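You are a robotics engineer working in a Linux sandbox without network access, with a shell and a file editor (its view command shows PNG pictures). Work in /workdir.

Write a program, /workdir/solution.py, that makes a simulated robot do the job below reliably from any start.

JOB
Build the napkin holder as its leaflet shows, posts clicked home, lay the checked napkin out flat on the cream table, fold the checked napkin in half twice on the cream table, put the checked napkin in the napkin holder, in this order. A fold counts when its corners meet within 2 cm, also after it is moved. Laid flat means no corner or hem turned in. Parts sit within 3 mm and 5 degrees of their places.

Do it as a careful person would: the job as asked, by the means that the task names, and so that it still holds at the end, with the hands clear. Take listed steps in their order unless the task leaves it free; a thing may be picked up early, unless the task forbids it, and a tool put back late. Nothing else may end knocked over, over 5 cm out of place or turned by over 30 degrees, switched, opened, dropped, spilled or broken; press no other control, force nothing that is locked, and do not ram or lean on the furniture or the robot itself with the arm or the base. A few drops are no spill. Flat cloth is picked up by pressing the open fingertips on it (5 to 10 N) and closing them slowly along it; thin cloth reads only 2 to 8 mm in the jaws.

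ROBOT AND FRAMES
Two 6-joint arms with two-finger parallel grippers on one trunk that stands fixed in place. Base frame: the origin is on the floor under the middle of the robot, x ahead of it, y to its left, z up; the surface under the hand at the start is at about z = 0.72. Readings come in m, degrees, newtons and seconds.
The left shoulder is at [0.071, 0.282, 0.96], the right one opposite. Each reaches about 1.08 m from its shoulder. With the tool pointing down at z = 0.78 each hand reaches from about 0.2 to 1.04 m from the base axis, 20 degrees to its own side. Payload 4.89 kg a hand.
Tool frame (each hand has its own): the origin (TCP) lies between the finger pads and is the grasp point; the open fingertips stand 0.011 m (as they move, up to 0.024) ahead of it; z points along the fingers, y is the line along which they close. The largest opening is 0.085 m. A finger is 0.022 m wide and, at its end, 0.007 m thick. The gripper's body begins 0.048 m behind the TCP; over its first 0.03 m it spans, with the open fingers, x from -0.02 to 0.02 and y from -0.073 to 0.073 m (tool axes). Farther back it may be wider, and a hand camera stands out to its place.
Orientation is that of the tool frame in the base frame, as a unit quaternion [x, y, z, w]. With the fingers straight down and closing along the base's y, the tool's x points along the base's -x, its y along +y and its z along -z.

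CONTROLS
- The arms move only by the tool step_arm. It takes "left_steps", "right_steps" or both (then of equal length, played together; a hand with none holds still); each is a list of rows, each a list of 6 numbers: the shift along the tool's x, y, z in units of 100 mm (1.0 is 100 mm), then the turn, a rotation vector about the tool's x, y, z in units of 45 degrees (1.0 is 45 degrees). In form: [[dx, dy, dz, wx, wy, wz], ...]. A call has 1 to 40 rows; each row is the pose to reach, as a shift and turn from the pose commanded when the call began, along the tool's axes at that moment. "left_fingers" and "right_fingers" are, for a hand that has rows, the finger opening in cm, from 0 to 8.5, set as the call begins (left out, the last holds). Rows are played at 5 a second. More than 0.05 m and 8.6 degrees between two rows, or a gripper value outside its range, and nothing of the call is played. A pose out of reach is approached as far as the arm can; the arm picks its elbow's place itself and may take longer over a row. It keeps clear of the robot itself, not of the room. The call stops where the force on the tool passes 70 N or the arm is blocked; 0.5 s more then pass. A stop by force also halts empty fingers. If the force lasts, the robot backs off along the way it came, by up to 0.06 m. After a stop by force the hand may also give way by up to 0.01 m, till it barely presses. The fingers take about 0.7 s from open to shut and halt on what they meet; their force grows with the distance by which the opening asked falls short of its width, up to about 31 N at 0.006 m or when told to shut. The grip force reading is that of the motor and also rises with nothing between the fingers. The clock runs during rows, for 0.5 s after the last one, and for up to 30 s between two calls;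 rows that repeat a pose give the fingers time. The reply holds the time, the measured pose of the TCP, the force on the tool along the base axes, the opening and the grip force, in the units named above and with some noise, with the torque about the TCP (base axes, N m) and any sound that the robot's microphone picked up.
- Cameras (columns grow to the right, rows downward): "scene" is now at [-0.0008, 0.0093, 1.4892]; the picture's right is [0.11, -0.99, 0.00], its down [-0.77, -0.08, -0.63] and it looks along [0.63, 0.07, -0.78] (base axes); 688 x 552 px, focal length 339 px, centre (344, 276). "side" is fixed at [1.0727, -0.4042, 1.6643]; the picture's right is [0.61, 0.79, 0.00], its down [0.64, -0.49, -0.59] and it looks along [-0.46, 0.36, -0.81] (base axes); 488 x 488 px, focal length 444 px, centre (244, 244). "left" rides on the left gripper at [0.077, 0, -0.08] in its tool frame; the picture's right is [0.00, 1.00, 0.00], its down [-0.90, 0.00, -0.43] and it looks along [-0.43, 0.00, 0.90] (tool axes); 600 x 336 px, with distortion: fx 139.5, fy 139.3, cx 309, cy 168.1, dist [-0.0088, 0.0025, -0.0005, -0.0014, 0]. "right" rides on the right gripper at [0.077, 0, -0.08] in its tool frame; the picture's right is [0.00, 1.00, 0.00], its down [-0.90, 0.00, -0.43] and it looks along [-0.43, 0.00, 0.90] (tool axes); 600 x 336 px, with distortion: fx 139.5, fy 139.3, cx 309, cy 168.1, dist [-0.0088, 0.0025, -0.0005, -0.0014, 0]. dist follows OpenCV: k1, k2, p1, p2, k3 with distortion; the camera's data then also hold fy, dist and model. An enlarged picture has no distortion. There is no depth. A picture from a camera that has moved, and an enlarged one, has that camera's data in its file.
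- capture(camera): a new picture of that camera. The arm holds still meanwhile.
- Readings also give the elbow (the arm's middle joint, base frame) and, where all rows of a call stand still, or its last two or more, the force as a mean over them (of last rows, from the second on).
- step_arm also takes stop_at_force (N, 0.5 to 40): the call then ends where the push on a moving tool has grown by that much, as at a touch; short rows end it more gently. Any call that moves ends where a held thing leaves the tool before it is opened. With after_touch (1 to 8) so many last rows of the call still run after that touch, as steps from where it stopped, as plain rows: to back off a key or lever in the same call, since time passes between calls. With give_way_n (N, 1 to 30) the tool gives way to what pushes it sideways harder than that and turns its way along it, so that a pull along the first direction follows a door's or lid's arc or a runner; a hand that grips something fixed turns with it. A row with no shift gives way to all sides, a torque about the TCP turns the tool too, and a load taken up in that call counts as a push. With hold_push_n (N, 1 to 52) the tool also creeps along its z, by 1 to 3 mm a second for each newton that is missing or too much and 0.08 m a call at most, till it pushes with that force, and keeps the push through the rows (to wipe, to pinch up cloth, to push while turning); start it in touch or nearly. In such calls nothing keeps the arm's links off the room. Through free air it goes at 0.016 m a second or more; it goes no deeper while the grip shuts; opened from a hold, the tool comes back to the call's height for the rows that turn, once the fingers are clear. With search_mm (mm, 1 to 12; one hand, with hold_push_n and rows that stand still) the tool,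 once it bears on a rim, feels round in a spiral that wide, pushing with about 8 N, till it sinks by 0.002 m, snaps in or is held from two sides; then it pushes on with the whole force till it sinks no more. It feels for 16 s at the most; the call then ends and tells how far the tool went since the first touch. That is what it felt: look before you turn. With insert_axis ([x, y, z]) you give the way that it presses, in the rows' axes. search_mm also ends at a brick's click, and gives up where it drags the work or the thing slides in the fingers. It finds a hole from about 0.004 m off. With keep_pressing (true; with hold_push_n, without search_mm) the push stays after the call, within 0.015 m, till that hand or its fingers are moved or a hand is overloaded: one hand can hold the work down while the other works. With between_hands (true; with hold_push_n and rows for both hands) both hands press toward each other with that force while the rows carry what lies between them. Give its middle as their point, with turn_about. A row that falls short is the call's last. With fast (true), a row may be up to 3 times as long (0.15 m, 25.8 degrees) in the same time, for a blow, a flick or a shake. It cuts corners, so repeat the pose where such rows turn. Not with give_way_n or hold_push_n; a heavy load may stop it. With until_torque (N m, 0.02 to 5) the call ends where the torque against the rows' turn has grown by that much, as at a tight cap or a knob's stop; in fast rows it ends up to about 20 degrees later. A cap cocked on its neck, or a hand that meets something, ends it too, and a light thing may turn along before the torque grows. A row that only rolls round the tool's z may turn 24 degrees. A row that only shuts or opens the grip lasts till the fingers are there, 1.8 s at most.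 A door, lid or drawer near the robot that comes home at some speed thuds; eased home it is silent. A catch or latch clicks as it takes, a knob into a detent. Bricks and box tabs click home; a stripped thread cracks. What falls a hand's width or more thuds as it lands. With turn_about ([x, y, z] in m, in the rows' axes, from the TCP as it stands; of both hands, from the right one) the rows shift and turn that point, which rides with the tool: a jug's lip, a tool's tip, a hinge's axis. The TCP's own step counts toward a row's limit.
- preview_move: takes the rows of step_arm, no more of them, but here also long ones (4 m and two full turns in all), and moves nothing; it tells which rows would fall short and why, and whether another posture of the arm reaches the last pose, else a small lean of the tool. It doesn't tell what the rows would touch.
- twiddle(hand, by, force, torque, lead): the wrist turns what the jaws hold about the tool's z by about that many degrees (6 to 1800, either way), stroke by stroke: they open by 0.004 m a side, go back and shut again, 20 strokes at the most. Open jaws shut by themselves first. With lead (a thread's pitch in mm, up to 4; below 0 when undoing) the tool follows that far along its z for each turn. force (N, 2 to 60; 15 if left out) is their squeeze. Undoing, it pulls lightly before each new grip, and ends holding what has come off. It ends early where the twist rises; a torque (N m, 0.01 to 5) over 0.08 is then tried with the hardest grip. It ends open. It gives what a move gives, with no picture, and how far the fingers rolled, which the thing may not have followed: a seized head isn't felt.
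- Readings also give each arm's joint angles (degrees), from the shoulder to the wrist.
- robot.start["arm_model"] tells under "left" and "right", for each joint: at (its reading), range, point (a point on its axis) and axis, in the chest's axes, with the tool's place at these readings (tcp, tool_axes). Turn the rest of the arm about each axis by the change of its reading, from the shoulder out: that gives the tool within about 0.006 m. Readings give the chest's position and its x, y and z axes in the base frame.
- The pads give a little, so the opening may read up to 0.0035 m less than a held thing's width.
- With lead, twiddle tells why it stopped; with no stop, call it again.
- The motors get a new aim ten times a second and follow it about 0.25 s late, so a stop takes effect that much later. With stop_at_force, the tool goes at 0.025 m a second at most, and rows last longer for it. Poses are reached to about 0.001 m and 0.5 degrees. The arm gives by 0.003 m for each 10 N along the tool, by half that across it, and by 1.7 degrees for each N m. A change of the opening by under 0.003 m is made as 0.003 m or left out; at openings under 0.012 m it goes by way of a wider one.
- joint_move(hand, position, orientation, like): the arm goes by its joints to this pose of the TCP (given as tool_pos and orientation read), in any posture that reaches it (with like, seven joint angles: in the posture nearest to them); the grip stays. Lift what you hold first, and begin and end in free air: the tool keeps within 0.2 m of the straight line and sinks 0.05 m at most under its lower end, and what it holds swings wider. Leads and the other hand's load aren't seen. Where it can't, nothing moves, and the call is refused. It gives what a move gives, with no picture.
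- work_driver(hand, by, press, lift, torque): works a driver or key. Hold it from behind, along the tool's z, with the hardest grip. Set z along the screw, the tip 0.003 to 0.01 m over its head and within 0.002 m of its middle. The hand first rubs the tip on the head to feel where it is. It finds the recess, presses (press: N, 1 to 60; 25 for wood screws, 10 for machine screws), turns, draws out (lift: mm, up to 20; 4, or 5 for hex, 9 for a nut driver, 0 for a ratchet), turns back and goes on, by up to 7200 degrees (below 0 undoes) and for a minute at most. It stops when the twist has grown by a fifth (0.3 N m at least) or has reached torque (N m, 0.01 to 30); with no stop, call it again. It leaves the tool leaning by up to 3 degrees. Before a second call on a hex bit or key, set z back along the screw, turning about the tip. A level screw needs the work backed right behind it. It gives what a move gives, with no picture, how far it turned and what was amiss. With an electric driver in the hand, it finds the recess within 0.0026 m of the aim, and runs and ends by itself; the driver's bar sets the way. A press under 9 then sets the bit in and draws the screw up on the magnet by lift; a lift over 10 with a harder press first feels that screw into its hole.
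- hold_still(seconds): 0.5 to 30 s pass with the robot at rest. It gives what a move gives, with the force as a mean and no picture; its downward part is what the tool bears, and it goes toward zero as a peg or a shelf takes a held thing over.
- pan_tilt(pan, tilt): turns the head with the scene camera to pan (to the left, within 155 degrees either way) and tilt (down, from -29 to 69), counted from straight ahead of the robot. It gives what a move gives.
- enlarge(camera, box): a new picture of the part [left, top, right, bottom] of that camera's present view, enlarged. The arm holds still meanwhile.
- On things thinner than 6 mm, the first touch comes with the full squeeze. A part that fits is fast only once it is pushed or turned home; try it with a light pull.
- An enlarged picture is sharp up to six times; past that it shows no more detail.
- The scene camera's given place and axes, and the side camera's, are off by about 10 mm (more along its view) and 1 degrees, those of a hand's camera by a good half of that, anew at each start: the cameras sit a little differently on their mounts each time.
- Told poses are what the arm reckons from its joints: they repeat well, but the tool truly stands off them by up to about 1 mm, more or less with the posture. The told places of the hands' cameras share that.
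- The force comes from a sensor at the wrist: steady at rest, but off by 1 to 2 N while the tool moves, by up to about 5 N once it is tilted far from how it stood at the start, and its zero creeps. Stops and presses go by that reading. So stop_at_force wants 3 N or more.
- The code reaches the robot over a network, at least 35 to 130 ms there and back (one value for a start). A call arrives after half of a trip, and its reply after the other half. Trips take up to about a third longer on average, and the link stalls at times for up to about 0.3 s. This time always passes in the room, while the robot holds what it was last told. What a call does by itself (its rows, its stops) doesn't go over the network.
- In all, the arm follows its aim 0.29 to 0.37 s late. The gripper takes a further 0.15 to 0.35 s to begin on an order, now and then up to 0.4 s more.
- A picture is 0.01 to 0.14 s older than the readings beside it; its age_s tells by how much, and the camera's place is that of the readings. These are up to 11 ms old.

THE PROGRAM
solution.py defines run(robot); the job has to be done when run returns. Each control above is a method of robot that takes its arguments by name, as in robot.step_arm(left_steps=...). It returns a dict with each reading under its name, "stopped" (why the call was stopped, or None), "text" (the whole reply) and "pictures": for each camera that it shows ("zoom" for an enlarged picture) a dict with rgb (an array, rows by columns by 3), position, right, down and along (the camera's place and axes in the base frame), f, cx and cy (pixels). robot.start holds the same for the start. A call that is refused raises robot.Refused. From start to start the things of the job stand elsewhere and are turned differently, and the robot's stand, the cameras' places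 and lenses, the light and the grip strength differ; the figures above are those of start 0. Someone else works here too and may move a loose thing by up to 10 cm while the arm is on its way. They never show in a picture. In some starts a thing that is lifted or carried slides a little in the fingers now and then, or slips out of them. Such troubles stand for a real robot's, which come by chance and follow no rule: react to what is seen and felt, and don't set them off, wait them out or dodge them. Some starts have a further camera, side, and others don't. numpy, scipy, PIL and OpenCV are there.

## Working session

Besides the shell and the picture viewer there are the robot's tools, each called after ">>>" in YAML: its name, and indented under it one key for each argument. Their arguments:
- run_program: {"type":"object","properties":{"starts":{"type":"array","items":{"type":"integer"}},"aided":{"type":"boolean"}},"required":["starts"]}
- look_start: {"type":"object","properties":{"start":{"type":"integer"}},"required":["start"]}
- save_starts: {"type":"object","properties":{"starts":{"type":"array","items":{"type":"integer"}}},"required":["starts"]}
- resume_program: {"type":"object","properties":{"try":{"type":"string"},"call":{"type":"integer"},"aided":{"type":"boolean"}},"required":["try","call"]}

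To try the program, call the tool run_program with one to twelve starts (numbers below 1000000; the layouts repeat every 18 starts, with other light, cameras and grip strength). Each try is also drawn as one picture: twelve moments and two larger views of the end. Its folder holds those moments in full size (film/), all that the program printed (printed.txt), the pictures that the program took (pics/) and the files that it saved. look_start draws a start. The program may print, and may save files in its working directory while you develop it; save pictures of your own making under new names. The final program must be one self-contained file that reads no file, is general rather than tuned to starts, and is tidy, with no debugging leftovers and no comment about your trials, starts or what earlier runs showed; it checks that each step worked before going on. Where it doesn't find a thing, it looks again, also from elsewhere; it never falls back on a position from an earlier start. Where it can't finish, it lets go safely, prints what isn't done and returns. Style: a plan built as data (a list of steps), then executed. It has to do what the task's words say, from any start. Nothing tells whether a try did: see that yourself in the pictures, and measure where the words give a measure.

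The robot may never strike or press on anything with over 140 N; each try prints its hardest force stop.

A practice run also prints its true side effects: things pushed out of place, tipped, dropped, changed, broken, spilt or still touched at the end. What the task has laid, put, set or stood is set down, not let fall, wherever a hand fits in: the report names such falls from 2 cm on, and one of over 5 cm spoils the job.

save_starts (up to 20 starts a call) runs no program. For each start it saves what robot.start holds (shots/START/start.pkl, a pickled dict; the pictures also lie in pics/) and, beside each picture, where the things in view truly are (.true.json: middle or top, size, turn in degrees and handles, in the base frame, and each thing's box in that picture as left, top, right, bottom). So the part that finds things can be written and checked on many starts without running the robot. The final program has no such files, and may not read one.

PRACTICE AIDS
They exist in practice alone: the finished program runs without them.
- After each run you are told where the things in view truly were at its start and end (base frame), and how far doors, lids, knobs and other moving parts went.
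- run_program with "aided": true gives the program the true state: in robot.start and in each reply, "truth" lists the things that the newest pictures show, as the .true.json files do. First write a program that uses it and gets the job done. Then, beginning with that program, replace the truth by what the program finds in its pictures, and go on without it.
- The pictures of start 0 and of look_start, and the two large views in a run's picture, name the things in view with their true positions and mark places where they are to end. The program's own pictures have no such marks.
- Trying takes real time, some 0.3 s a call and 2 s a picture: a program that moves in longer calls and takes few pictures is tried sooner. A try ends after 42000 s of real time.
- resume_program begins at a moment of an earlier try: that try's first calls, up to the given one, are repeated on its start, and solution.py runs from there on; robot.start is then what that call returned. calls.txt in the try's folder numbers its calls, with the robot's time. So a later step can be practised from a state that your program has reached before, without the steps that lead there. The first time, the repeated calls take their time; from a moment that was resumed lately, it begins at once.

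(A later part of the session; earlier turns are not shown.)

```bash
cd /workdir && cat src/core.py src/eye.py src/bench.py
```

```text
import collections
import functools
import itertools
import re

import cv2
import numpy as np
from scipy import ndimage, optimize
from scipy.spatial.transform import Rotation

HANDS = ("left", "right")
TABLE = 0.72
UP = np.array([0.0, 0.0, 1.0])
DOWN = np.diag([-1.0, 1.0, -1.0])
TIP = 0.024


class Trouble(Exception):
    """A step did not work out."""


# ---------------------------------------------------------------- geometry

def vec(*values):
    return np.array(values, float)


def norm(v):
    return float(np.linalg.norm(v))


def unit(v):
    return np.asarray(v, float) / max(norm(v), 1e-12)


def at_height(p, z):
    return vec(p[0], p[1], z)


def heading(v):
    return float(np.degrees(np.arctan2(v[1], v[0])))


def direction(degrees):
    return vec(np.cos(np.radians(degrees)), np.sin(np.radians(degrees)), 0)


def wrap(degrees, period=360.0):
    return (degrees + period / 2) % period - period / 2


def rotation(rotvec):
    return cv2.Rodrigues(np.asarray(rotvec, float))[0]


def turn(axis, degrees):
    return rotation(unit(axis) * np.radians(degrees))


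def pose(position, axes=None):
    frame = np.eye(4)
    frame[:3, 3] = position
    if axes is not None:
        frame[:3, :3] = axes
    return frame


def shifted(frame, shift):
    return pose(frame[:3, 3] + shift, frame[:3, :3])


def apply(frame, points):
    return np.asarray(points) @ frame[:3, :3].T + frame[:3, 3]


def facing(yaw, tilt=0.0, lean=0.0):
    """Tool axes: fingers down and the camera's back towards `yaw`; `tilt` swings the fingertips
    forward about the closing line, `lean` swings them to the left."""
    return turn(UP, yaw) @ turn((1, 0, 0), lean) @ turn((0, 1, 0), -tilt) @ DOWN


def swing_and_yaw(axes):
    pivot = np.cross(-UP, axes[:, 2])
    swing = unit(pivot) * np.arctan2(norm(pivot), -axes[2, 2])
    return swing, heading(-(rotation(-swing) @ axes)[:, 0])


# ---------------------------------------------------------------- the arms

class Arm:
    """Closed-form inverse kinematics of one arm, elbow up, from the robot's own arm model."""

    def __init__(self, name, start):
        model = start["arm_model"][name]
        points = np.array(model["point"]) + start["chest position"]
        across = unit(model["axis"][1])
        flat = [p - across * (p @ across) for p in points]
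        self.mirror = vec(1, -1 if name == "left" else 1, 1)
        self.root = points[0]
        self.upper, self.fore = norm(flat[3] - flat[1]), norm(flat[4] - flat[3])
        self.side = abs((points[5] - points[0]) @ across)
        self.wrist = abs((points[6] - points[5]) @ unit(model["axis"][5]))
        self.hand = abs((np.array(model["tcp"]) - model["point"][5]) @ unit(model["axis"][6]))
        self.limits = np.delete(np.array(model["range"]), 2, 0)

    def solve(self, frame):
        """Joint angles and the places of shoulder, elbow, forearm's end and two wrist joints."""
        x, z = frame[:3, 0] * self.mirror, frame[:3, 2] * self.mirror
        centre = (frame[:3, 3] - self.root) * self.mirror - z * self.hand
        if np.hypot(*centre[:2]) < self.side + 0.05:
            return None
        pan = heading(centre) - np.degrees(np.arcsin(self.side / np.hypot(*centre[:2])))
        out, across = direction(pan), direction(pan + 90)
        link = unit(np.cross(z, across))
        end = centre - link * self.wrist - across * self.side
        bend = (end @ end - self.upper ** 2 - self.fore ** 2) / (2 * self.upper * self.fore)
        if abs(bend) >= 1:
            return None
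        elbow = np.arccos(bend)
        lift = np.arctan2(end @ out, end[2]) - np.arctan2(self.fore * np.sin(elbow), self.upper + self.fore * bend)
        pitch = np.degrees(lift + elbow) - wrap(np.degrees(np.arctan2(link @ out, link[2])) - 90)
        roll = np.degrees(np.arctan2(np.cross(x, link) @ z, -x @ link))
        angles = vec(pan, np.degrees(lift), np.degrees(elbow), pitch, np.degrees(np.arccos(z @ across)), roll)
        knee = self.upper * (out * np.sin(lift) + UP * np.cos(lift))
        places = np.array([across * self.side, knee, end, end + across * self.side, centre])
        return angles, places * self.mirror + self.root

    def margin(self, frame):
        """Degrees left to the nearest joint limit or singular posture; below 0 if out of reach."""
        solution = self.solve(frame)
        if solution is None:
            return -90.0
        q = solution[0]
        return float(min((q - self.limits[:, 0]).min(), (self.limits[:, 1] - q).min(),
                         q[2] - 10, q[4] - 20, 160 - q[4]))

    def yaw(self, frame):
        """The tool's yaw, counted so that a straight change of it keeps the last joint in range."""
        yaw = swing_and_yaw(frame[:3, :3])[1]
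        solution = self.solve(frame)
        rough = heading(frame[:3, 3] - self.root) if solution is None else \
            (solution[0][0] - solution[0][5]) * self.mirror[1]
        return rough + wrap(yaw - rough)

    def line(self, begin, end):
        """The pose as a function of the share of the way, and the turn in degrees."""
        swings = [swing_and_yaw(f[:3, :3])[0] for f in (begin, end)]
        yaws = [self.yaw(f) for f in (begin, end)]

        def between(s):
            axes = rotation(swings[0] + s * (swings[1] - swings[0])) @ facing(yaws[0] + s * (yaws[1] - yaws[0]))
            return pose(begin[:3, 3] + s * (end[:3, 3] - begin[:3, 3]), axes)

        stops = [between(s)[:3, :3] for s in np.linspace(0, 1, 5)]
        return between, 4 * max(np.degrees(Rotation.from_matrix(a.T @ b).magnitude())
                                for a, b in zip(stops, stops[1:]))


class Rig:
    """The robot's calls, in poses of the base frame."""

    def __init__(self, robot):
        self.robot = robot
        self.state, self.snaps = dict(robot.start), 0
        self.arms = {hand: Arm(hand, robot.start) for hand in HANDS}

    def call(self, name, **arguments):
        reply = getattr(self.robot, name)(**arguments)
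        self.state.update(reply)
        self.snaps += bool(re.search(r"heard:.*(snap|click)", reply["text"]))
        return reply

    def tool(self, hand):
        return pose(self.state[hand + "_tool_pos"], Rotation.from_quat(self.state[hand + "_orientation"]).as_matrix())

    def place(self, hand):
        return np.array(self.state[hand + "_tool_pos"])

    def force(self, hand):
        return np.array(self.state[hand + "_ft_force"])

    def opening(self, hand):
        return self.state[hand + "_opening"]

    def rows(self, paths, speed):
        """Cut the hands' paths, which have equally many stops, into rows that they play together."""
        rows = {hand: [] for hand in paths}
        last = {hand: self.tool(hand) for hand in paths}
        for stops in zip(*paths.values()):
            goal = dict(zip(paths, stops))
            lines = {hand: self.arms[hand].line(last[hand], goal[hand]) for hand in paths}
            count = max(max(norm(goal[h][:3, 3] - last[h][:3, 3]) * 5 / speed, lines[h][1] / 8.2) for h in paths)
            count = max(1, int(np.ceil(count - 0.02)))
            for hand in paths:
                rows[hand] += [lines[hand][0](k / count) for k in range(1, count + 1)]
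            last = goal
        return rows

    def follow(self, paths, speed=0.24, fingers=None, rest=0, **options):
        """Move along straight pieces at `speed` (m/s); `fingers` is an opening in m."""
        rows = self.rows(paths, speed)
        rows = {hand: frames + frames[-1:] * rest for hand, frames in rows.items()}
        origin = {hand: self.tool(hand) for hand in paths}
        for first in range(0, len(next(iter(rows.values()))), 40):
            arguments = dict(options)
            for hand, frames in rows.items():
                steps = [np.linalg.inv(origin[hand]) @ frame for frame in frames[first:first + 40]]
                arguments[hand + "_steps"] = [
                    np.r_[s[:3, 3] * 10, Rotation.from_matrix(s[:3, :3]).as_rotvec() * 4 / np.pi].tolist()
                    for s in steps]
                origin[hand] = origin[hand] @ steps[-1]
                if fingers is not None:
                    arguments[hand + "_fingers"] = 100 * float(fingers)
            reply = self.call("step_arm", **arguments)
            if reply["stopped"]:
                break
        return reply

    def move(self, hand, *stops, **options):
        return self.follow({hand: stops}, **options)

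    def nudge(self, hand, shift, **options):
        return self.move(hand, shifted(self.tool(hand), shift), **options)

    def stay(self, hands, rows=2, fingers=None, **options):
        for hand in [hands] if isinstance(hands, str) else hands:
            options[hand + "_steps"] = [[0.0] * 6] * rows
            if fingers is not None:
                options[hand + "_fingers"] = 100 * float(fingers)
        return self.call("step_arm", **options)


# ---------------------------------------------------------------- pictures

class View:
    """An undistorted picture; `frame` holds the camera's place and its right, down and along axes."""

    def __init__(self, picture, trim=np.eye(4), white=None):
        self.rgb, self.white = picture["rgb"], white
        self.told = camera_frame(picture)
        self.frame = self.told @ trim
        self.f, self.centre = picture["f"], vec(picture["cx"], picture["cy"]) - 0.5
        self.logs = np.log(cv2.GaussianBlur(self.rgb.astype(np.float32), (0, 0), 0.7) + 12)
        self.fingers = []

    @property
    def place(self):
        return self.frame[:3, 3]

    def project(self, points):
        local = (np.asarray(points) - self.place) @ self.frame[:3, :3]
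        return self.centre + self.f * local[..., :2] / np.maximum(local[..., 2:], 1e-4)

    def scale(self, points):
        """Pixels to the metre at these points."""
        return self.f / np.maximum((points - self.place) @ self.frame[:3, 2], 0.02)

    def sample(self, pixels, image=None):
        """Colours at the pixels; NaN outside the picture."""
        image = self.rgb.astype(np.float32) if image is None else image
        grid = pixels.astype(np.float32).reshape(len(pixels), -1, 2)
        colours = cv2.remap(image, grid, None, cv2.INTER_LINEAR, borderValue=(np.nan,) * 3)
        return colours.reshape(pixels.shape[:-1] + image.shape[2:])


def camera_frame(picture):
    axes = np.column_stack([picture["right"], picture["down"], picture["along"]])
    return pose(picture["position"], Rotation.from_matrix(axes).as_matrix())


class Eye:
    """The camera on one hand; `trim` corrects its told place and `white` is the table's tint in it."""

    def __init__(self, rig, hand):
        self.rig, self.hand = rig, hand
        self.lens = View(rig.robot.start["pictures"][hand])
        self.mount = np.linalg.inv(rig.tool(hand)) @ self.lens.told
        self.trim, self.white = np.eye(4), None

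    def look(self, points=None):
        """An enlarged picture that takes in the points as far as it can, or else the whole view."""
        tool, size = self.rig.tool(self.hand), vec(*self.lens.rgb.shape[1::-1])
        low, high = vec(0, 0), size
        if points is not None:
            self.lens.frame = tool @ self.mount @ self.trim
            pixels = self.lens.project(points).clip(0, size)
            low, high = pixels.min(0), pixels.max(0)
        half = np.maximum((high - low) / 2, 24)
        middle = ((low + high) / 2).clip(half, size - half)
        box = np.r_[np.floor(middle - half), np.ceil(middle + half)].astype(int).tolist()
        picture = self.rig.call("enlarge", camera=self.hand, box=box)["pictures"]["zoom"]
        # The camera's place is reckoned from the tool's reading, so that the two can't disagree.
        place = self.rig.place(self.hand) + camera_frame(picture)[:3, :3] @ self.mount[:3, :3].T @ self.mount[:3, 3]
        view = View({**picture, "position": place}, self.trim, self.white)
        view.fingers = [(fingers_shape(round(self.rig.opening(self.hand), 3)), tool)]
        if self.white is None:
            view.white = self.white = table_white(view)
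        return view

    def aim(self, target, distance, axes, slope=0.2):
        """The tool pose with these axes whose camera sees the target, at that slope towards the fingers."""
        return pose(target - axes @ (unit((-slope, 0, 1)) * distance + self.mount[:3, 3]), axes)


# ---------------------------------------------------------------- the work place and the ways through it

def block(middle, half, axes=None):
    return pose(middle, axes), np.asarray(half, float)


def block_of(shape, frame):
    return frame @ pose(shape.middle), shape.half


def room_around(balls, blocks):
    """The least distance between balls, rows of (middle, radius), and blocks."""
    frames, halves = np.array([b[0] for b in blocks]), np.array([b[1] for b in blocks])
    beyond = np.abs((balls[:, :3] - frames[:, None, :3, 3]) @ frames[:, :3, :3]) - halves[:, None]
    return float((np.linalg.norm(np.maximum(beyond, 0), axis=2) + np.minimum(beyond.max(2), 0) - balls[:, 3]).min())


@functools.cache
def hand_balls(opening):
    """Balls that fill the hand and its camera; the larger ones are oversized to keep them farther off."""
    tip, y = tip_reach(opening), opening / 2
    half = [(x, y + 0.0035, tip - z, 0.0035) for x in (-0.008, 0, 0.008) for z in (0.003, 0.011)]
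    half += [(x, y + 0.007, tip - z, 0.007) for x in (-0.004, 0.004) for z in (0.021, 0.033)]
    half += [(0, y + 0.016, tip - 0.052, 0.016), (0, 0.045 + opening / 8, -0.064, 0.024), (0, 0.015, -0.068, 0.024)]
    middle = [(0, 0, -0.105, 0.048), (0, 0, -0.15, 0.052), (0, 0, -0.2, 0.055), (0.083, 0, -0.09, 0.027)]
    return np.array(half + [(x, -y, z, r) for x, y, z, r in half] + middle)


class Part:
    def __init__(self, shape, frame):
        self.shape, self.frame = shape, frame

    @property
    def place(self):
        return self.frame[:3, 3]


class Load:
    """A part in a hand: `frame` is its frame in the tool's, `origin` where it was taken from."""

    def __init__(self, part, hand, grip, frame):
        self.shape, self.origin, self.hand, self.grip, self.frame = part.shape, part.frame, hand, grip, frame

    def tool(self, frame):
        """The tool pose that puts the part in that frame."""
        return frame @ np.linalg.inv(self.frame)


class Bench:
    """What is known of the table and the things on it; moves the hands past them."""

    def __init__(self, robot):
        self.rig = Rig(robot)
        self.eyes = {hand: Eye(self.rig, hand) for hand in HANDS}
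        self.holder = self.table = self.heap = self.load = None
        self.back, self.back_end = 2.0, 2.0
        self.spot = self.strip = self.napkin = self.seen = None
        self.folds, self.trail = 0, None
        self.fitted, self.loose, self.clicked = {}, [], set()

    def things(self, skip=None):
        """The plate and the parts, as (shape, frame)."""
        if self.holder is None:
            return []
        return ([(PLATE, self.holder)] + [(shape, self.holder @ SEATS[seat]) for seat, shape in self.fitted.items()]
                + [(part.shape, part.frame) for part in self.loose if part is not skip])

    def fixtures(self):
        """The table, the robot's stand and trunk, and whatever stands behind the work and beside the table."""
        lean = turn((0, 1, 0), 30)
        blocks = [block((1, 0, TABLE - 1), (2, 2, 1)), block((-0.1, 0, 0.4), (0.28, 0.7, 0.4)), block((-0.2, 0, 0.5), (0.25, 0.06, 1)),
                  block(vec(self.back, self.back_end - 2, TABLE) + lean[:, 0], (1, 2, 0.33), lean)]
        if self.table is not None:
            (near, _, _), (far, left, _) = self.table.min(0), self.table.max(0)
            blocks += [block((near + 1, left + 1.12, TABLE), (1, 1, 0.2)), block((far + 1.01, 0, TABLE + 1.11), (1, 3, 1))]
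        return blocks

    def blocks(self, skip=None):
        """All that the hands have to miss: the fixtures and the things."""
        blocks = self.fixtures()
        blocks += [block_of(SLAB if shape is PLATE else shape, frame) for shape, frame in self.things(skip)]
        if self.holder is not None:
            blocks += [(self.holder @ pose(peg), vec(0.004, 0.004, 0.009)) for peg in PEGS]
        return blocks + ([] if self.heap is None else [self.heap])

    def room(self, hand, tool, opening, blocks, loaded=False):
        """The least distance of hand and wrist from the blocks; below 0 also where the arm can't take the pose."""
        arm = self.rig.arms[hand]
        if arm.margin(tool) < 4:
            return -1.0
        balls = hand_balls(round(opening, 3)).copy()
        if loaded and self.load is not None and self.load.hand == hand:
            balls = np.r_[balls, np.c_[apply(self.load.frame, self.load.shape.corners), np.full(8, 0.005)]]
        balls[:, :3] = apply(tool, balls[:, :3])
        other_arm = block(arm.root * (1, -1, 1) + (0.09, 0, 0.24), (0.13, 0.14, 0.35))
        return room_around(np.r_[balls, np.c_[arm.solve(tool)[1][2:], np.full(3, 0.075)]], blocks + [other_arm])

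    def passable(self, hand, stops, blocks):
        for begin, end in zip(stops, stops[1:]):
            between, angle = self.rig.arms[hand].line(begin, end)
            count = 2 + int(max(norm(end[:3, 3] - begin[:3, 3]) / 0.04, angle / 8))
            if min(self.room(hand, between(k / count), 0.06, blocks, True) for k in range(1, count)) < 0:
                return False
        return True

    def travel(self, hand, goal, fingers=None, speed=0.24):
        """Up, across and down to the goal, by the lowest way that is free."""
        here, blocks, root = self.rig.tool(hand), self.blocks(), self.rig.arms[hand].root
        for height, drawn_in in itertools.product((0.83, 0.92, 1.05), (False, True)):
            stops = [shifted(frame, UP * max(0, height - frame[2, 3])) for frame in (here, goal)]
            if drawn_in:
                out = heading(stops[0][:3, 3] + stops[1][:3, 3] - 2 * root)
                yaw = sum(self.rig.arms[hand].yaw(frame) for frame in stops) / 2
                stops.insert(1, pose(at_height(root + direction(out) * 0.5, height + 0.05), facing(yaw)))
            if self.passable(hand, stops, blocks):
                break
        else:
            raise Trouble(f"no free way for the {hand} hand")
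        stops = [b for a, b in zip([here] + stops, stops + [goal]) if not np.allclose(a, b)]
        reply = self.rig.move(hand, *stops or [goal], fingers=fingers, speed=speed)
        if reply["stopped"] or norm(self.rig.place(hand) - goal[:3, 3]) > 0.01:
            raise Trouble(f"the {hand} hand did not get there: {reply['stopped']}")

    def park(self, hand):
        side = 1 if hand == "left" else -1
        spot = vec(0.33, side * 0.75, 1.08)
        if norm(self.rig.place(hand) - spot) > 0.05:
            self.travel(hand, pose(spot, facing(side * 20)))

    def take_over(self, hand):
        """Get the other arm out of this one's way."""
        self.park(HANDS[hand == "left"])

    def viewpoint(self, hand, target, distance, yaw=0.0):
        """A pose from which the hand's camera sees the target from as straight above as the arm allows."""
        out, blocks = heading(target - self.rig.arms[hand].root), self.blocks()
        for lean in (-10, 0, 10, 20, 30, 40, 50):
            tool = self.eyes[hand].aim(target, distance, turn(direction(out - 90), lean) @ facing(yaw))
            if self.room(hand, tool, 0.085, blocks) > 0.02:
                return tool
        return None

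    def view(self, hand, points, distance, yaw=0.0):
        """Go and look at the points from above."""
        tool = self.viewpoint(hand, np.mean(points, axis=0), distance, yaw)
        if tool is None:
            raise Trouble(f"the {hand} hand's camera can't get there")
        self.take_over(hand)
        self.travel(hand, tool, fingers=0.085)
        return self.eyes[hand].look(points)

    def nearer_hand(self, place):
        return min(HANDS, key=lambda hand: abs(norm(at_height(place - self.rig.arms[hand].root, 0)) - 0.5))

    def supports(self, middle, half, cell):
        """Points of a grid about `middle` on the table or on the plate."""
        places = Plan(middle, half, cell).grid().reshape(-1, 3)
        places = places[inside(self.table, places) > -0.01]
        on_plate = np.abs(apply(np.linalg.inv(self.holder), places)[:, :2]).max(1) < SLAB.half[0]
        places[on_plate, 2] = self.holder[2, 3]
        return places


def area(middle, half, height=0.05):
    """The corners of a box that stands on the table."""
    return at_height(middle, TABLE + height / 2) + SIGNS * (half, half, height / 2)


# ---------------------------------------------------------------- grips and regrips

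SEATS = {("post", k): pose(PEGS[k] + UP * POST.half[2]) for k in range(4)}
SEATS |= {("slat", k): pose((PEGS[k] + PEGS[(k + 1) % 4]) / 2 + UP * 0.028, turn(UP, 90 * k)) for k in range(4)}
LEFT_SLAT, NEAR_SLAT, RIGHT_SLAT, FAR_SLAT = (("slat", k) for k in range(4))
SYMMETRIES = {POST: [pose((0, 0, 0), turn(UP, 90 * k)) for k in range(4)],
              SLAT: [np.diag([a, b, a * b, 1.0]) for a in (1, -1) for b in (1, -1)]}


class Grip:
    """A tool pose in a part's frame, as deep as the fingertips can go and stay within the part's outline."""

    def __init__(self, shape, closing, angle, shift=0.0, spare=0.003):
        y = np.eye(3)[closing]
        z = turn(y, angle) @ np.eye(3)[3 - closing]
        x, point = np.cross(y, z), vec(shift, 0, 0)
        ahead = np.abs(z) > 0.1
        depth = ((shape.half - spare - point * np.sign(z) - 0.011 * np.abs(x))[ahead] / np.abs(z[ahead])).min()
        self.frame = pose(point + z * (min(depth, 0.018) - TIP), np.column_stack([x, y, z]))
        self.width, self.centred = 2 * shape.half[closing], shift == 0
        self.cost = 12 * abs(shift) + 40 * (spare - 0.003)
        ends = apply(np.linalg.inv(self.frame), shape.corners) - (0.077, 0, -0.08)
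        self.cost += 0.6 * (np.degrees(np.arctan2(ends[:, 0], ends[:, 2])).max() > 21)


GRIPS = {POST: [Grip(POST, 1, quarter + angle) for quarter in (0, 90, 180, 270) for angle in (0, 20, 33, 45, 57, 70)],
         SLAT: [Grip(SLAT, 1, angle, shift, spare) for angle in (-40, -20, 0, 20, 40)
                for shift in (0, -0.03, 0.03, -0.06, 0.06) for spare in (0.006, 0.016)]}
PLAY = 0.011


def backed(tool, shape):
    """Where a hand waits and looks before it goes to that pose."""
    return shifted(tool, UP * (0.04 if shape is POST else 0.06) - tool[:3, 2] * 0.05)


def holds(bench, shape, frame, blocks, hands=HANDS):
    """The ways to hold a part that rests in that frame: (hand, grip) -> (cost, tool pose)."""
    found = {}
    for symmetry, grip in itertools.product(SYMMETRIES[shape], GRIPS[shape]):
        tool = frame @ symmetry @ grip.frame
        if abs(tool[2, 1]) > 0.3 or tool[2, 2] > -0.5:
            continue
        for hand in hands:
            arm, opening = bench.rig.arms[hand], grip.width + PLAY
            margin = arm.margin(shifted(tool, UP * 0.1))
            if margin < 6 or bench.room(hand, tool, opening, blocks) < 0.001 or arm.margin(backed(tool, shape)) < 6:
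                continue
            cost = (grip.cost + 1 + tool[2, 2] + max(0, 25 - margin) / 25 + 0.3 * (hand == "left")
                    + max(0, 0.012 - bench.room(hand, tool, opening, blocks[1:])) * 80)
            if cost < found.get((hand, grip), (np.inf,))[0]:
                found[hand, grip] = cost, tool
    return found


def best_leg(first, second):
    """The cheapest way to hold a part at both ends of a carry, as (cost, hand, grip, pick pose, put pose)."""
    legs = [(1 + first[key][0] + second[key][0], *key, first[key][1], second[key][1]) for key in first if key in second]
    return min(legs, key=lambda leg: leg[0], default=(np.inf,) + (None,) * 4)


def rests(bench, part, blocks):
    """Free frames in which the part could be put down for a new grip."""
    reach, plate = norm(part.shape.half) + 0.03, len(bench.fixtures())
    free = [place for place in bench.supports(bench.holder[:3, 3], 0.5, 0.05)
            if inside(bench.table, place) > reach and room_around(np.r_[place + UP * (reach + 0.002), reach][None], blocks) > 0
            and room_around(np.r_[place + UP * 0.013, reach][None], blocks[1:plate] + blocks[plate + 1:]) > 0
            and abs(np.abs(apply(np.linalg.inv(bench.holder), place)[:2]).max() - SLAB.half[0]) > reach]
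    spots = []
    for place in sorted(free, key=lambda place: norm(place - part.place) + norm(place - bench.holder[:3, 3])):
        if len(spots) < 5 and all(norm(place - spot) > 0.12 for spot in spots):
            spots.append(place)
    kinds = [(np.eye(3), yaw) for yaw in range(0, 90 if part.shape is POST else 180, 30)]
    kinds += [(LYING, yaw) for yaw in range(0, 360, 30) if part.shape is POST]
    return [resting(part.shape, turn(UP, yaw) @ axes, spot) for spot in spots for axes, yaw in kinds]


def route(bench, part, goal):
    """The cheapest way to get the part to the goal, with up to two regrips: its cost, its first leg and
    whether that leg ends at the goal."""
    blocks = bench.blocks(skip=part)
    start, end = holds(bench, part.shape, part.frame, blocks), holds(bench, part.shape, goal, blocks)
    direct = best_leg(start, end)
    options = [(direct[0], direct, True)]
    if start and end and direct[0] > 4:
        stops = [holds(bench, part.shape, frame, blocks) for frame in rests(bench, part, blocks)]
        lasts = [best_leg(stop, end)[0] for stop in stops]
        for stop, last in zip(stops, lasts):
            first = best_leg(start, stop)
            if first[0] < np.inf:
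                last = min([last] + [best_leg(stop, other)[0] + more for other, more in zip(stops, lasts) if more < last])
                options.append((first[0] + last, first, False))
    return min(options, key=lambda option: option[0])
```

```bash
cd /workdir && cat src/hands.py src/outline.py
```

```text
# ---------------------------------------------------------------- hands on cloth

AHEAD, LEFT = vec(1, 0, 0), vec(0, 1, 0)
SIDES = {"left": 1, "right": -1}
PUSH = 6


def look_down(bench, middle, distance, half=None):
    """A picture from as straight above the place as either hand's camera can get."""
    options, blocks = [], bench.blocks()
    for hand, yaw, lean in itertools.product(HANDS, (0, 90, -90, 170, -170), range(0, 60, 10)):
        root = bench.rig.arms[hand].root
        axes = turn(direction(heading(middle - root) - 90), lean) @ facing(yaw)
        tool = bench.eyes[hand].aim(middle, distance, axes, 0.07)
        if bench.room(hand, tool, 0.085, blocks) > 0.02:
            options.append((lean + abs(yaw) / 40 + 3 * norm(middle - root), hand, tool))
    if not options:
        raise Trouble("no camera gets over that place")
    _, hand, tool = min(options, key=lambda option: option[0])
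    bench.take_over(hand)
    bench.travel(hand, tool, fingers=0.085)
    return bench.eyes[hand].look(None if half is None else area(middle, half, 0))


def on_holder(bench, points, margin):
    return np.abs(apply(np.linalg.inv(bench.holder), points)[..., :2]).max(-1) < SLAB.half[0] + margin


def see_napkin(bench):
    """The napkin's outline on the table; where it is not all in view, the camera follows it or searches."""
    places = [bench.spot + LEFT * y for y in (0, 0.3, -0.3, -0.6)]
    middle, distance = bench.napkin if bench.napkin is not None else places[1], 0.46

    def allowed(points):
        hidden = (points[..., 0] > bench.back + 0.01) & (points[..., 1] < bench.back_end - 0.03)
        return (inside(bench.table, points) > -0.02) & ~on_holder(bench, points, 0.005) & ~hidden

    for _ in range(6):
        view = look_down(bench, middle, distance, 0.55 * distance)
        napkin, whole = trace(view, middle, allowed)
        dbg_cloth(bench, view, napkin, whole)
        if whole and norm(napkin.middle - middle) < 0.12:
            bench.napkin = at_height(napkin.middle, TABLE)
            return napkin
        if napkin is None and not places:
            break
        middle = places.pop(0) if napkin is None else at_height(napkin.middle, TABLE)
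        distance = min(distance + 0.04, 0.56)
    raise Trouble("the napkin does not show on the table")


def touching(point, axes, opening=0.0):
    """The tool pose whose fingertips stand over the point, with their lowest edge at its height."""
    drop = 0.011 * abs(axes[2, 0]) + (opening / 2 + 0.007) * abs(axes[2, 1])
    return pose(point + UP * drop - axes[:, 2] * tip_reach(opening), axes)


def leaning(way, degrees):
    """The turn that swings the fingertips back against that way."""
    return turn(direction(heading(way) + 90), degrees)


Jaw = collections.namedtuple("Jaw", "tip into side lean")


def jaw_pose(jaw, opening=0.0, height=0.002):
    """The pose of a hand that leans over the table and points along `into`, with its lower fingertip at `tip`.
    Its camera is on its right for side 1 and on its left for side -1."""
    axes = leaning(-jaw.into, jaw.lean) @ facing(heading(jaw.into) + 90 * jaw.side)
    upper = axes[:, 1] * np.sign(axes[2, 1])
    return pose(at_height(jaw.tip, TABLE + height) + upper * (opening / 2 + 0.007) - axes[:, 2] * tip_reach(opening), axes)


def fingertips(bench, hand):
    return apply(bench.rig.tool(hand), UP * tip_reach(bench.rig.opening(hand)))


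def reaching(bench, hand, point, axes, opening=0.0):
    """Like touching, with the tool swung out of these axes as little as the arm needs."""
    arm = bench.rig.arms[hand]
    pivot = direction(heading(point - arm.root) - 90)
    tools = [touching(point, turn(pivot, swing) @ axes, opening) for swing in (0, 10, -10, 20, -20, 30, 40, 50, 60)]
    return next((tool for tool in tools if arm.margin(tool) > 9), max(tools, key=arm.margin))


def contacts(bench, hand, point, across, yaw, opening):
    """The poses, cheapest first with their cost, that put both fingertips on the table about the point, to close
    along `across`; `yaw` is the turn of the hand that is preferred."""
    found, arm, blocks = [], bench.rig.arms[hand], bench.blocks()[1:]
    for side, tilt in itertools.product((90, -90), (0, 8, -8, 15, -15, 28, -28, 40, -40)):
        axes = facing(heading(across) + side, tilt)
        tool = touching(at_height(point - axes[:, 0] * 0.011 * np.sign(tilt), TABLE), axes, opening)
        if min(bench.room(hand, shifted(tool, shift), 0.06, blocks) for shift in (across * 0.03, -across * 0.03, UP * 0.1)) > 0:
            found.append((abs(tilt) / 20 + (abs(arm.yaw(tool) - yaw) / 100) ** 2 + max(0, 12 - arm.margin(tool)) / 8, tool))
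    return sorted(found, key=lambda contact: contact[0])


def apart(bench, tools, openings=(0.06, 0.06)):
    """The least distance between the two hands and arms in these poses."""
    balls = []
    for (hand, tool), opening in zip(tools.items(), openings):
        own, joints = hand_balls(opening), bench.rig.arms[hand].solve(tool)[1]
        links = np.linspace(joints[:-1], joints[1:], 5).reshape(-1, 3)
        balls.append(np.r_[np.c_[apply(tool, own[:, :3]), own[:, 3]], np.c_[links, np.full(len(links), 0.062)]])
    first, second = balls[0][:, None], balls[1]
    return (np.linalg.norm((first - second)[..., :3], axis=2) - (first + second)[..., 3]).min()


def ease(bench, moments, blocks):
    """How easily the hands get through the moments, each a (pose, opening) by hand: 1 is ample, 0 too tight."""
    least = 1.0
    for moment in moments:
        for hand, (tool, opening) in moment.items():
            least = min(least, (bench.rig.arms[hand].margin(tool) - 4) / 14, bench.room(hand, tool, opening, blocks) / 0.012)
        if least <= 0:
            return 0.0
        if len(moment) == 2:
            tools, openings = zip(*moment.values())
            least = min(least, apart(bench, dict(zip(moment, tools)), openings) / 0.008)
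    return max(least, 0.0)


def both_contacts(bench, points, acrosses, opening):
    """The cheapest pair of contacts for the two hands, with their cameras outside, as (cost, tools)."""
    turned = heading(points[0] - points[1]) - 90
    options = [contacts(bench, hand, point, across, turned - 90 * SIDES[hand], opening)[:6]
               for hand, point, across in zip(HANDS, points, acrosses)]
    for left, right in sorted(itertools.product(*options), key=lambda pair: pair[0][0] + pair[1][0]):
        tools = dict(zip(HANDS, (left[1], right[1])))
        if all(apart(bench, {hand: shifted(tools[hand], -across * drag) for hand, across in zip(HANDS, acrosses)}) > 0.014
               for drag in (0, opening / 2)):
            return left[0] + right[0], tools
    return np.inf, None


def hover(bench, tools, opening):
    """Bring one hand or both to 0.1 m over these poses."""
    rig = bench.rig
    if len(tools) == 1:
        bench.take_over(*tools)
    else:
        across = unit(at_height((tools["left"] - tools["right"])[:3, 3], 0))
        for hand in sorted(HANDS, key=lambda hand: abs(rig.place(hand)[1])):
            waiting = apply(tools[hand], UP * TIP) + across * 0.08 * SIDES[hand] + UP * 0.14
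            bench.travel(hand, reaching(bench, hand, waiting, tools[hand][:3, :3]), fingers=opening)
    for hand, tool in tools.items():
        bench.travel(hand, shifted(tool, UP * 0.1), fingers=opening)


def check_unmoved(bench, hand, napkin):
    """Make sure, from close by, that the napkin still lies as it was seen."""
    view, rim = bench.eyes[hand].look(napkin.rim), napkin.rim[::5]
    rim = rim[np.linalg.norm(rim - fingertips(bench, hand), axis=1) < 0.22]
    inward = np.array([unit(napkin.middle - point) for point in rim])
    within, beyond = blueness(view, rim + inward * 0.018), blueness(view, rim - inward * 0.022)
    wrong = np.sum(within < 0.1) + np.sum(beyond > 0.35)
    note('unmoved', wrong, np.isfinite(within).sum())
    if wrong > 0.25 * np.isfinite(within).sum() + 2:
        raise Trouble("the napkin is no longer where it was")


def press_on(bench, tools):
    """Lower the fingertips from above these poses till they press on the cloth."""
    rig = bench.rig
    rig.follow({hand: [shifted(tool, UP * 0.025)] for hand, tool in tools.items()}, speed=0.12)
    rig.follow({hand: [shifted(tool, UP * 0.002)] for hand, tool in tools.items()}, speed=0.025, stop_at_force=6)
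    rig.stay(list(tools), 4, hold_push_n=PUSH)


def holding(bench, hand):
    return 0.0007 < bench.rig.opening(hand) < 0.018


def pinch(bench, tools, drags):
    """Pinch the cloth up; while it shuts, each hand moves by its drag."""
    rig = bench.rig
    press_on(bench, tools)
    longest = max(norm(drag) for drag in drags.values())
    rig.follow({hand: [shifted(rig.tool(hand), drags[hand])] for hand in tools}, speed=max(longest / 4, 0.001),
               rest=1, fingers=0.008, hold_push_n=PUSH)
    rig.stay(list(tools), 3, fingers=0)
    note('pinch', [(rig.opening(hand), rig.state[hand + '_gripper_force']) for hand in tools])
    if not all(holding(bench, hand) for hand in tools):
        release(bench, list(tools), 0.06, UP * 0.012, UP * 0.1)
        raise Trouble("the fingers did not catch the cloth")


def release(bench, hands, opening, *shifts):
    """Open the fingers and draw them off the cloth."""
    rig = bench.rig
    rig.stay(hands, 4, fingers=opening)
    rig.follow({hand: [shifted(rig.tool(hand), shift) for shift in shifts] for hand in hands}, speed=0.1)


def glide(bench, stops, speed, **options):
    """Move through the stops, each a tool pose by hand, and make sure that the hands arrive."""
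    reply = bench.rig.follow({hand: [stop[hand] for stop in stops] for hand in stops[0]}, speed=speed, **options)
    if reply["stopped"] or any(norm(bench.rig.place(hand) - tool[:3, 3]) > 0.01 for hand, tool in stops[-1].items()):
        raise Trouble(f"the hands did not get there: {reply['stopped']}")


def carry(bench, stops, speed):
    """Move the cloth through the stops."""
    glide(bench, stops, speed)
    if not all(holding(bench, hand) for hand in stops[0]):
        raise Trouble("the cloth has slipped from the fingers")


def abreast(bench, middle, half, bearing, axes, opening=0.0):
    """Poses for hands that hold the cloth at `half` from the middle, on a line of that bearing; `axes` is by hand."""
    flare = (len(axes) - 1) * max(0, 0.095 - half) * 330
    return {hand: reaching(bench, hand, middle + direction(bearing) * half * SIDES[hand],
                           leaning(direction(bearing), flare * SIDES[hand]) @ axes[hand], opening) for hand in axes}


def held_line(bench, hands):
    """The middle, on the table, of what the hands hold, half their distance and the bearing of the line between."""
    first, last = (at_height(fingertips(bench, hand), TABLE) for hand in (hands[0], hands[-1]))
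    return (first + last) / 2, norm(first - last) / 2, heading(first - last)


def draw_taut(bench, bearing, most):
    """Move the hands apart, each by `most` at most, till the cloth pulls; tells half the distance to keep."""
    rig, before = bench.rig, held_line(bench, HANDS)[1]
    rig.follow({hand: [shifted(rig.tool(hand), direction(bearing) * side * most)] for hand, side in SIDES.items()},
               speed=0.025, stop_at_force=3)
    note('span', round(2 * before, 3), round(2 * held_line(bench, HANDS)[1], 3))
    return max(before, held_line(bench, HANDS)[1] - 0.0035)


def free_hands(bench):
    """Lay whatever cloth the hands still hold on the free spot, let go and draw the hands back."""
    rig = bench.rig
    hands = [hand for hand in HANDS if holding(bench, hand)]
    crossed = rig.place("left")[1] - rig.place("right")[1] < 0.08
    if hands and (crossed or max(fingertips(bench, hand)[2] for hand in hands) < TABLE + 0.06):
        rig.stay(hands, 4, fingers=0.022)
        hands = []
    for hand in sorted(set(HANDS) - set(hands), key=lambda hand: -rig.place(hand)[0]):
        if rig.place(hand)[2] < TABLE + 0.15:
            rig.nudge(hand, UP * 0.03 - rig.tool(hand)[:3, 2] * 0.04, speed=0.1)
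        bench.park(hand)
    if hands:
        middle, half, bearing = held_line(bench, hands)
        axes, height = {hand: facing(rig.arms[hand].yaw(rig.tool(hand))) for hand in hands}, 0.42
        for place in (middle + UP * height, bench.spot + vec(-0.12, 0, height), bench.spot + vec(0.08, 0, 0.02)):
            rig.follow({hand: [tool] for hand, tool in abreast(bench, place, half, bearing, axes, 0.06).items()}, speed=0.15)
        release(bench, hands, 0.06, UP * 0.12)
        bench.napkin, bench.trail = bench.spot, -AHEAD


# ---------------------------------------------------------------- the napkin's outline

SIDE, CHECK, BLUR = 0.331, 0.083, 0.0035
Mark = collections.namedtuple("Mark", "place out corner")


class Outline:
    """The napkin as it lies, seen from above: `mask` and `stripes` are maps on the plan."""

    def __init__(self, plan, mask, stripes):
        contours, _ = cv2.findContours(mask.astype(np.uint8), cv2.RETR_EXTERNAL, cv2.CHAIN_APPROX_NONE)
        rim = ndimage.gaussian_filter1d(plan.places(max(contours, key=len)[:, 0, ::-1]), 1.0, axis=0, mode="wrap")
        along = np.cumsum(np.linalg.norm(rim - np.roll(rim, 1, 0), axis=1))
        self.rim = np.column_stack([np.interp(np.arange(along[0], along[-1], 0.002), along, v) for v in rim.T])
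        self.plan, self.mask, self.stripes = plan, mask, stripes & mask
        self.middle = plan.places(np.argwhere(mask).mean(0))
        self.share = mask.sum() * plan.cell ** 2 / SIDE ** 2
        self.depths = (ndimage.distance_transform_edt(mask) - ndimage.distance_transform_edt(~mask)) * plan.cell

    def depth(self, points):
        """How far the points lie inside the outline."""
        return ndimage.map_coordinates(self.depths, self.plan.cells(np.atleast_2d(points)).T, order=1, mode="nearest")

    def edge(self, point, way):
        """Where the cloth ends on the way from the point."""
        ray = point + np.outer(np.arange(0, SIDE, 0.001), unit(way))
        return ray[np.argmax(self.depth(ray) < 0)] - unit(way) * BLUR

    def tips(self):
        """The outline's sharp points, as (place, way out, sharpness from 0 to 1)."""
        before, after = (np.roll(self.rim, shift, 0) - self.rim for shift in (18, -18))
        angles = np.abs(wrap(np.degrees(np.arctan2(before[:, 1], before[:, 0]) - np.arctan2(after[:, 1], after[:, 0]))))
        sharp = (angles == ndimage.minimum_filter1d(angles, 21, mode="wrap")) & (angles < 150)
        sharp &= self.depth(self.rim + (before + after) / 2) > 0
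        return [(self.rim[k], -unit(unit(before[k]) + unit(after[k])), float(ramp(angles[k], 150, 100)))
                for k in np.flatnonzero(sharp)]

    def crossings(self):
        """Where two stripes cross, each with the four ways in which the stripes lead off, in turn."""
        stripes, angles = cv2.GaussianBlur(self.stripes.astype(np.float32), (0, 0), 0.8), np.arange(0, 180, 6)
        runs = []
        for angle in angles:
            kernel = np.zeros((27, 27), np.float32)
            np.add.at(kernel, tuple(np.rint(13 + np.outer(direction(angle)[:2], np.linspace(-13, 13, 53))).astype(int)), 1 / 53)
            runs.append(cv2.filter2D(stripes, -1, kernel))
        pairs = list(itertools.product(range(15), range(11, 20)))
        both = functools.reduce(np.maximum, (np.minimum(runs[k], runs[(k + j) % 30]) for k, j in pairs))
        found = []
        for cell in np.argwhere((both > 0.6) & (both == ndimage.maximum_filter(both, 15))):
            here = ndimage.gaussian_filter1d([run[tuple(cell)] for run in runs], 1, mode="wrap")
            k, j = max(pairs, key=lambda pair: here[pair[0]] * here[sum(pair) % 30])
            found.append((self.plan.places(cell), [direction(6 * k + 6 * j * (n % 2) + 180 * (n // 2)) for n in range(4)]))
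        return found

    def hem_point(self, crossing, way):
        """The end of the stripe that leads off that way, if it meets the rim one check farther on, as at a hem."""
        steps = np.arange(0, CHECK + 0.014, 0.002)
        rays = [crossing + np.outer(steps, turn(UP, skew) @ way) for skew in range(-12, 13, 3)]
        shown = [self.stripes[tuple(np.rint(self.plan.cells(ray[5:33])).astype(int).T)].mean() for ray in rays]
        ray = rays[int(np.argmax(ndimage.gaussian_filter1d(shown, 1)))]
        outside = np.flatnonzero(self.depth(ray) < 0)
        return ray[outside[0]] if max(shown) > 0.7 and len(outside) and steps[outside[0]] > CHECK - 0.012 else None

    def marks(self):
        """The true corners and the points of true hems that lie on the rim."""
        found = []
        for crossing, ways in self.crossings():
            ends = [self.hem_point(crossing, way) for way in ways]
            for end, following in zip(ends, ends[1:] + ends[:1]):
                if end is not None:
                    found.append(Mark(end, unit(end - crossing), False))
                    if following is not None:
                        found.append(Mark(end + following - crossing, unit(end + following - 2 * crossing), True))
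        return found

    def band(self, angle):
        """The middle of the napkin along that heading if its hems ran across it, and how well the stripes agree."""
        normal = direction(angle)
        rim = (self.rim - self.middle) @ normal
        stripes = (self.plan.places(np.argwhere(self.stripes)) - self.middle) @ normal
        spare = (SIDE - np.ptp(rim)) / 2
        middles = (rim.max() + rim.min()) / 2 + np.linspace(-1, 1, 41) * max(spare, 0)

        def near(values, line):
            return np.exp(-((values - middles[:, None] - line) / 0.005) ** 2).sum(1)

        scores = sum(near(stripes, k * CHECK) for k in (-1, 0, 1)) + sum(near(rim, k * SIDE / 2) for k in (-1, 1))
        return scores.max() * ramp(spare, -0.02, -0.003), angle, middles[scores.argmax()]

    def corners(self):
        """Where the four corners would be, in turn, if nothing were turned in."""
        first = max(self.band(angle) for angle in np.arange(0, 180, 1.5))
        first = max(self.band(first[1] + angle) for angle in np.arange(-1, 1.1, 0.5))
        second = max(self.band(first[1] + 90 + angle) for angle in np.arange(-8, 8.1, 0.5))
        normals = np.array([direction(first[1]), direction(second[1]), UP])
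        return np.array([self.middle + np.linalg.solve(normals, (first[2] + a * SIDE / 2, second[2] + b * SIDE / 2, 0))
                         for a, b in ((1, 1), (-1, 1), (-1, -1), (1, -1))])

    def gaps(self):
        """Points along the hems' proper places, corners first, as (distance from the cloth, point, way out)."""
        centre, found = self.corners.mean(0), []
        for share, (corner, following) in itertools.product(np.arange(8) / 8, zip(self.corners, np.roll(self.corners, -1, 0))):
            point = corner + share * (following - corner)
            out = unit((corner + following) / 2 - centre) if share else unit(corner - centre)
            nearest = self.rim[np.linalg.norm(self.rim - point, axis=1).argmin()]
            found.append((-self.depth(point)[0], point, unit(out * 0.008 + point - nearest)))
        return found

    @property
    def roughly_square(self):
        return self.share > 0.72 and inside(self.corners, self.rim).min() > -0.022

    @property
    def flat(self):
        return self.share > 0.95 and max(gap for gap, _, _ in self.gaps()) < 0.012

    def box(self):
        """The middle of the smallest rectangle around the outline and its two sides as vectors, the longer first."""
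        corners = self.plan.places(cv2.boxPoints(cv2.minAreaRect(self.plan.cells(self.rim).astype(np.float32))))
        return corners.mean(0), *sorted((corners[1] - corners[0], corners[2] - corners[1]), key=norm, reverse=True)

    def measures(self, length, width):
        """Is it a rectangle of about that size?"""
        _, long, short = self.box()
        return (-0.022 < norm(long) - length < 0.02 and -0.022 < norm(short) - width < 0.02
                and self.share * SIDE ** 2 > 0.85 * norm(long) * norm(short))


def blueness(view, points):
    """How much bluer than the table the points look; NaN where they are out of the picture or behind the fingers."""
    red, _, blue = untinted(view)
    rays = (points - view.place) @ view.fingers[0][1][:3, :3]
    return np.where(-rays[..., 0] < 0.65 * rays[..., 2], view.sample(view.project(points), blue - red), np.nan)


def trace(view, middle, allowed, height=TABLE):
    """The napkin's outline, or None, and whether all of it shows. `allowed` tells at which points it may lie."""
    plan = Plan(middle, 0.45, 0.002, height + 0.003)
    places = plan.grid()
    blue = blueness(view, places)
    shown = np.isfinite(blue)
    blue = np.where(shown & allowed(places), blue, 0)
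    core = ndimage.binary_opening(blue > 0.42, iterations=2)
    labels, count = ndimage.label(ndimage.binary_dilation(core, iterations=5))
    if not count:
        return None, False
    near = labels == 1 + ndimage.sum(core, labels, range(1, count + 1)).argmax()
    mask = ndimage.binary_fill_holes(ndimage.binary_closing(near & (blue > 0.15), iterations=2))
    mask = ndimage.binary_opening(mask)
    if mask.sum() * plan.cell ** 2 < 0.004:
        return None, False
    red = plan.draw(view, view.logs[..., 0])
    stripes = cv2.morphologyEx(np.nan_to_num(red), cv2.MORPH_TOPHAT, np.ones((7, 7))) > 0.25
    return Outline(plan, mask, stripes), bool(ndimage.binary_erosion(shown, iterations=3)[mask].all())
```

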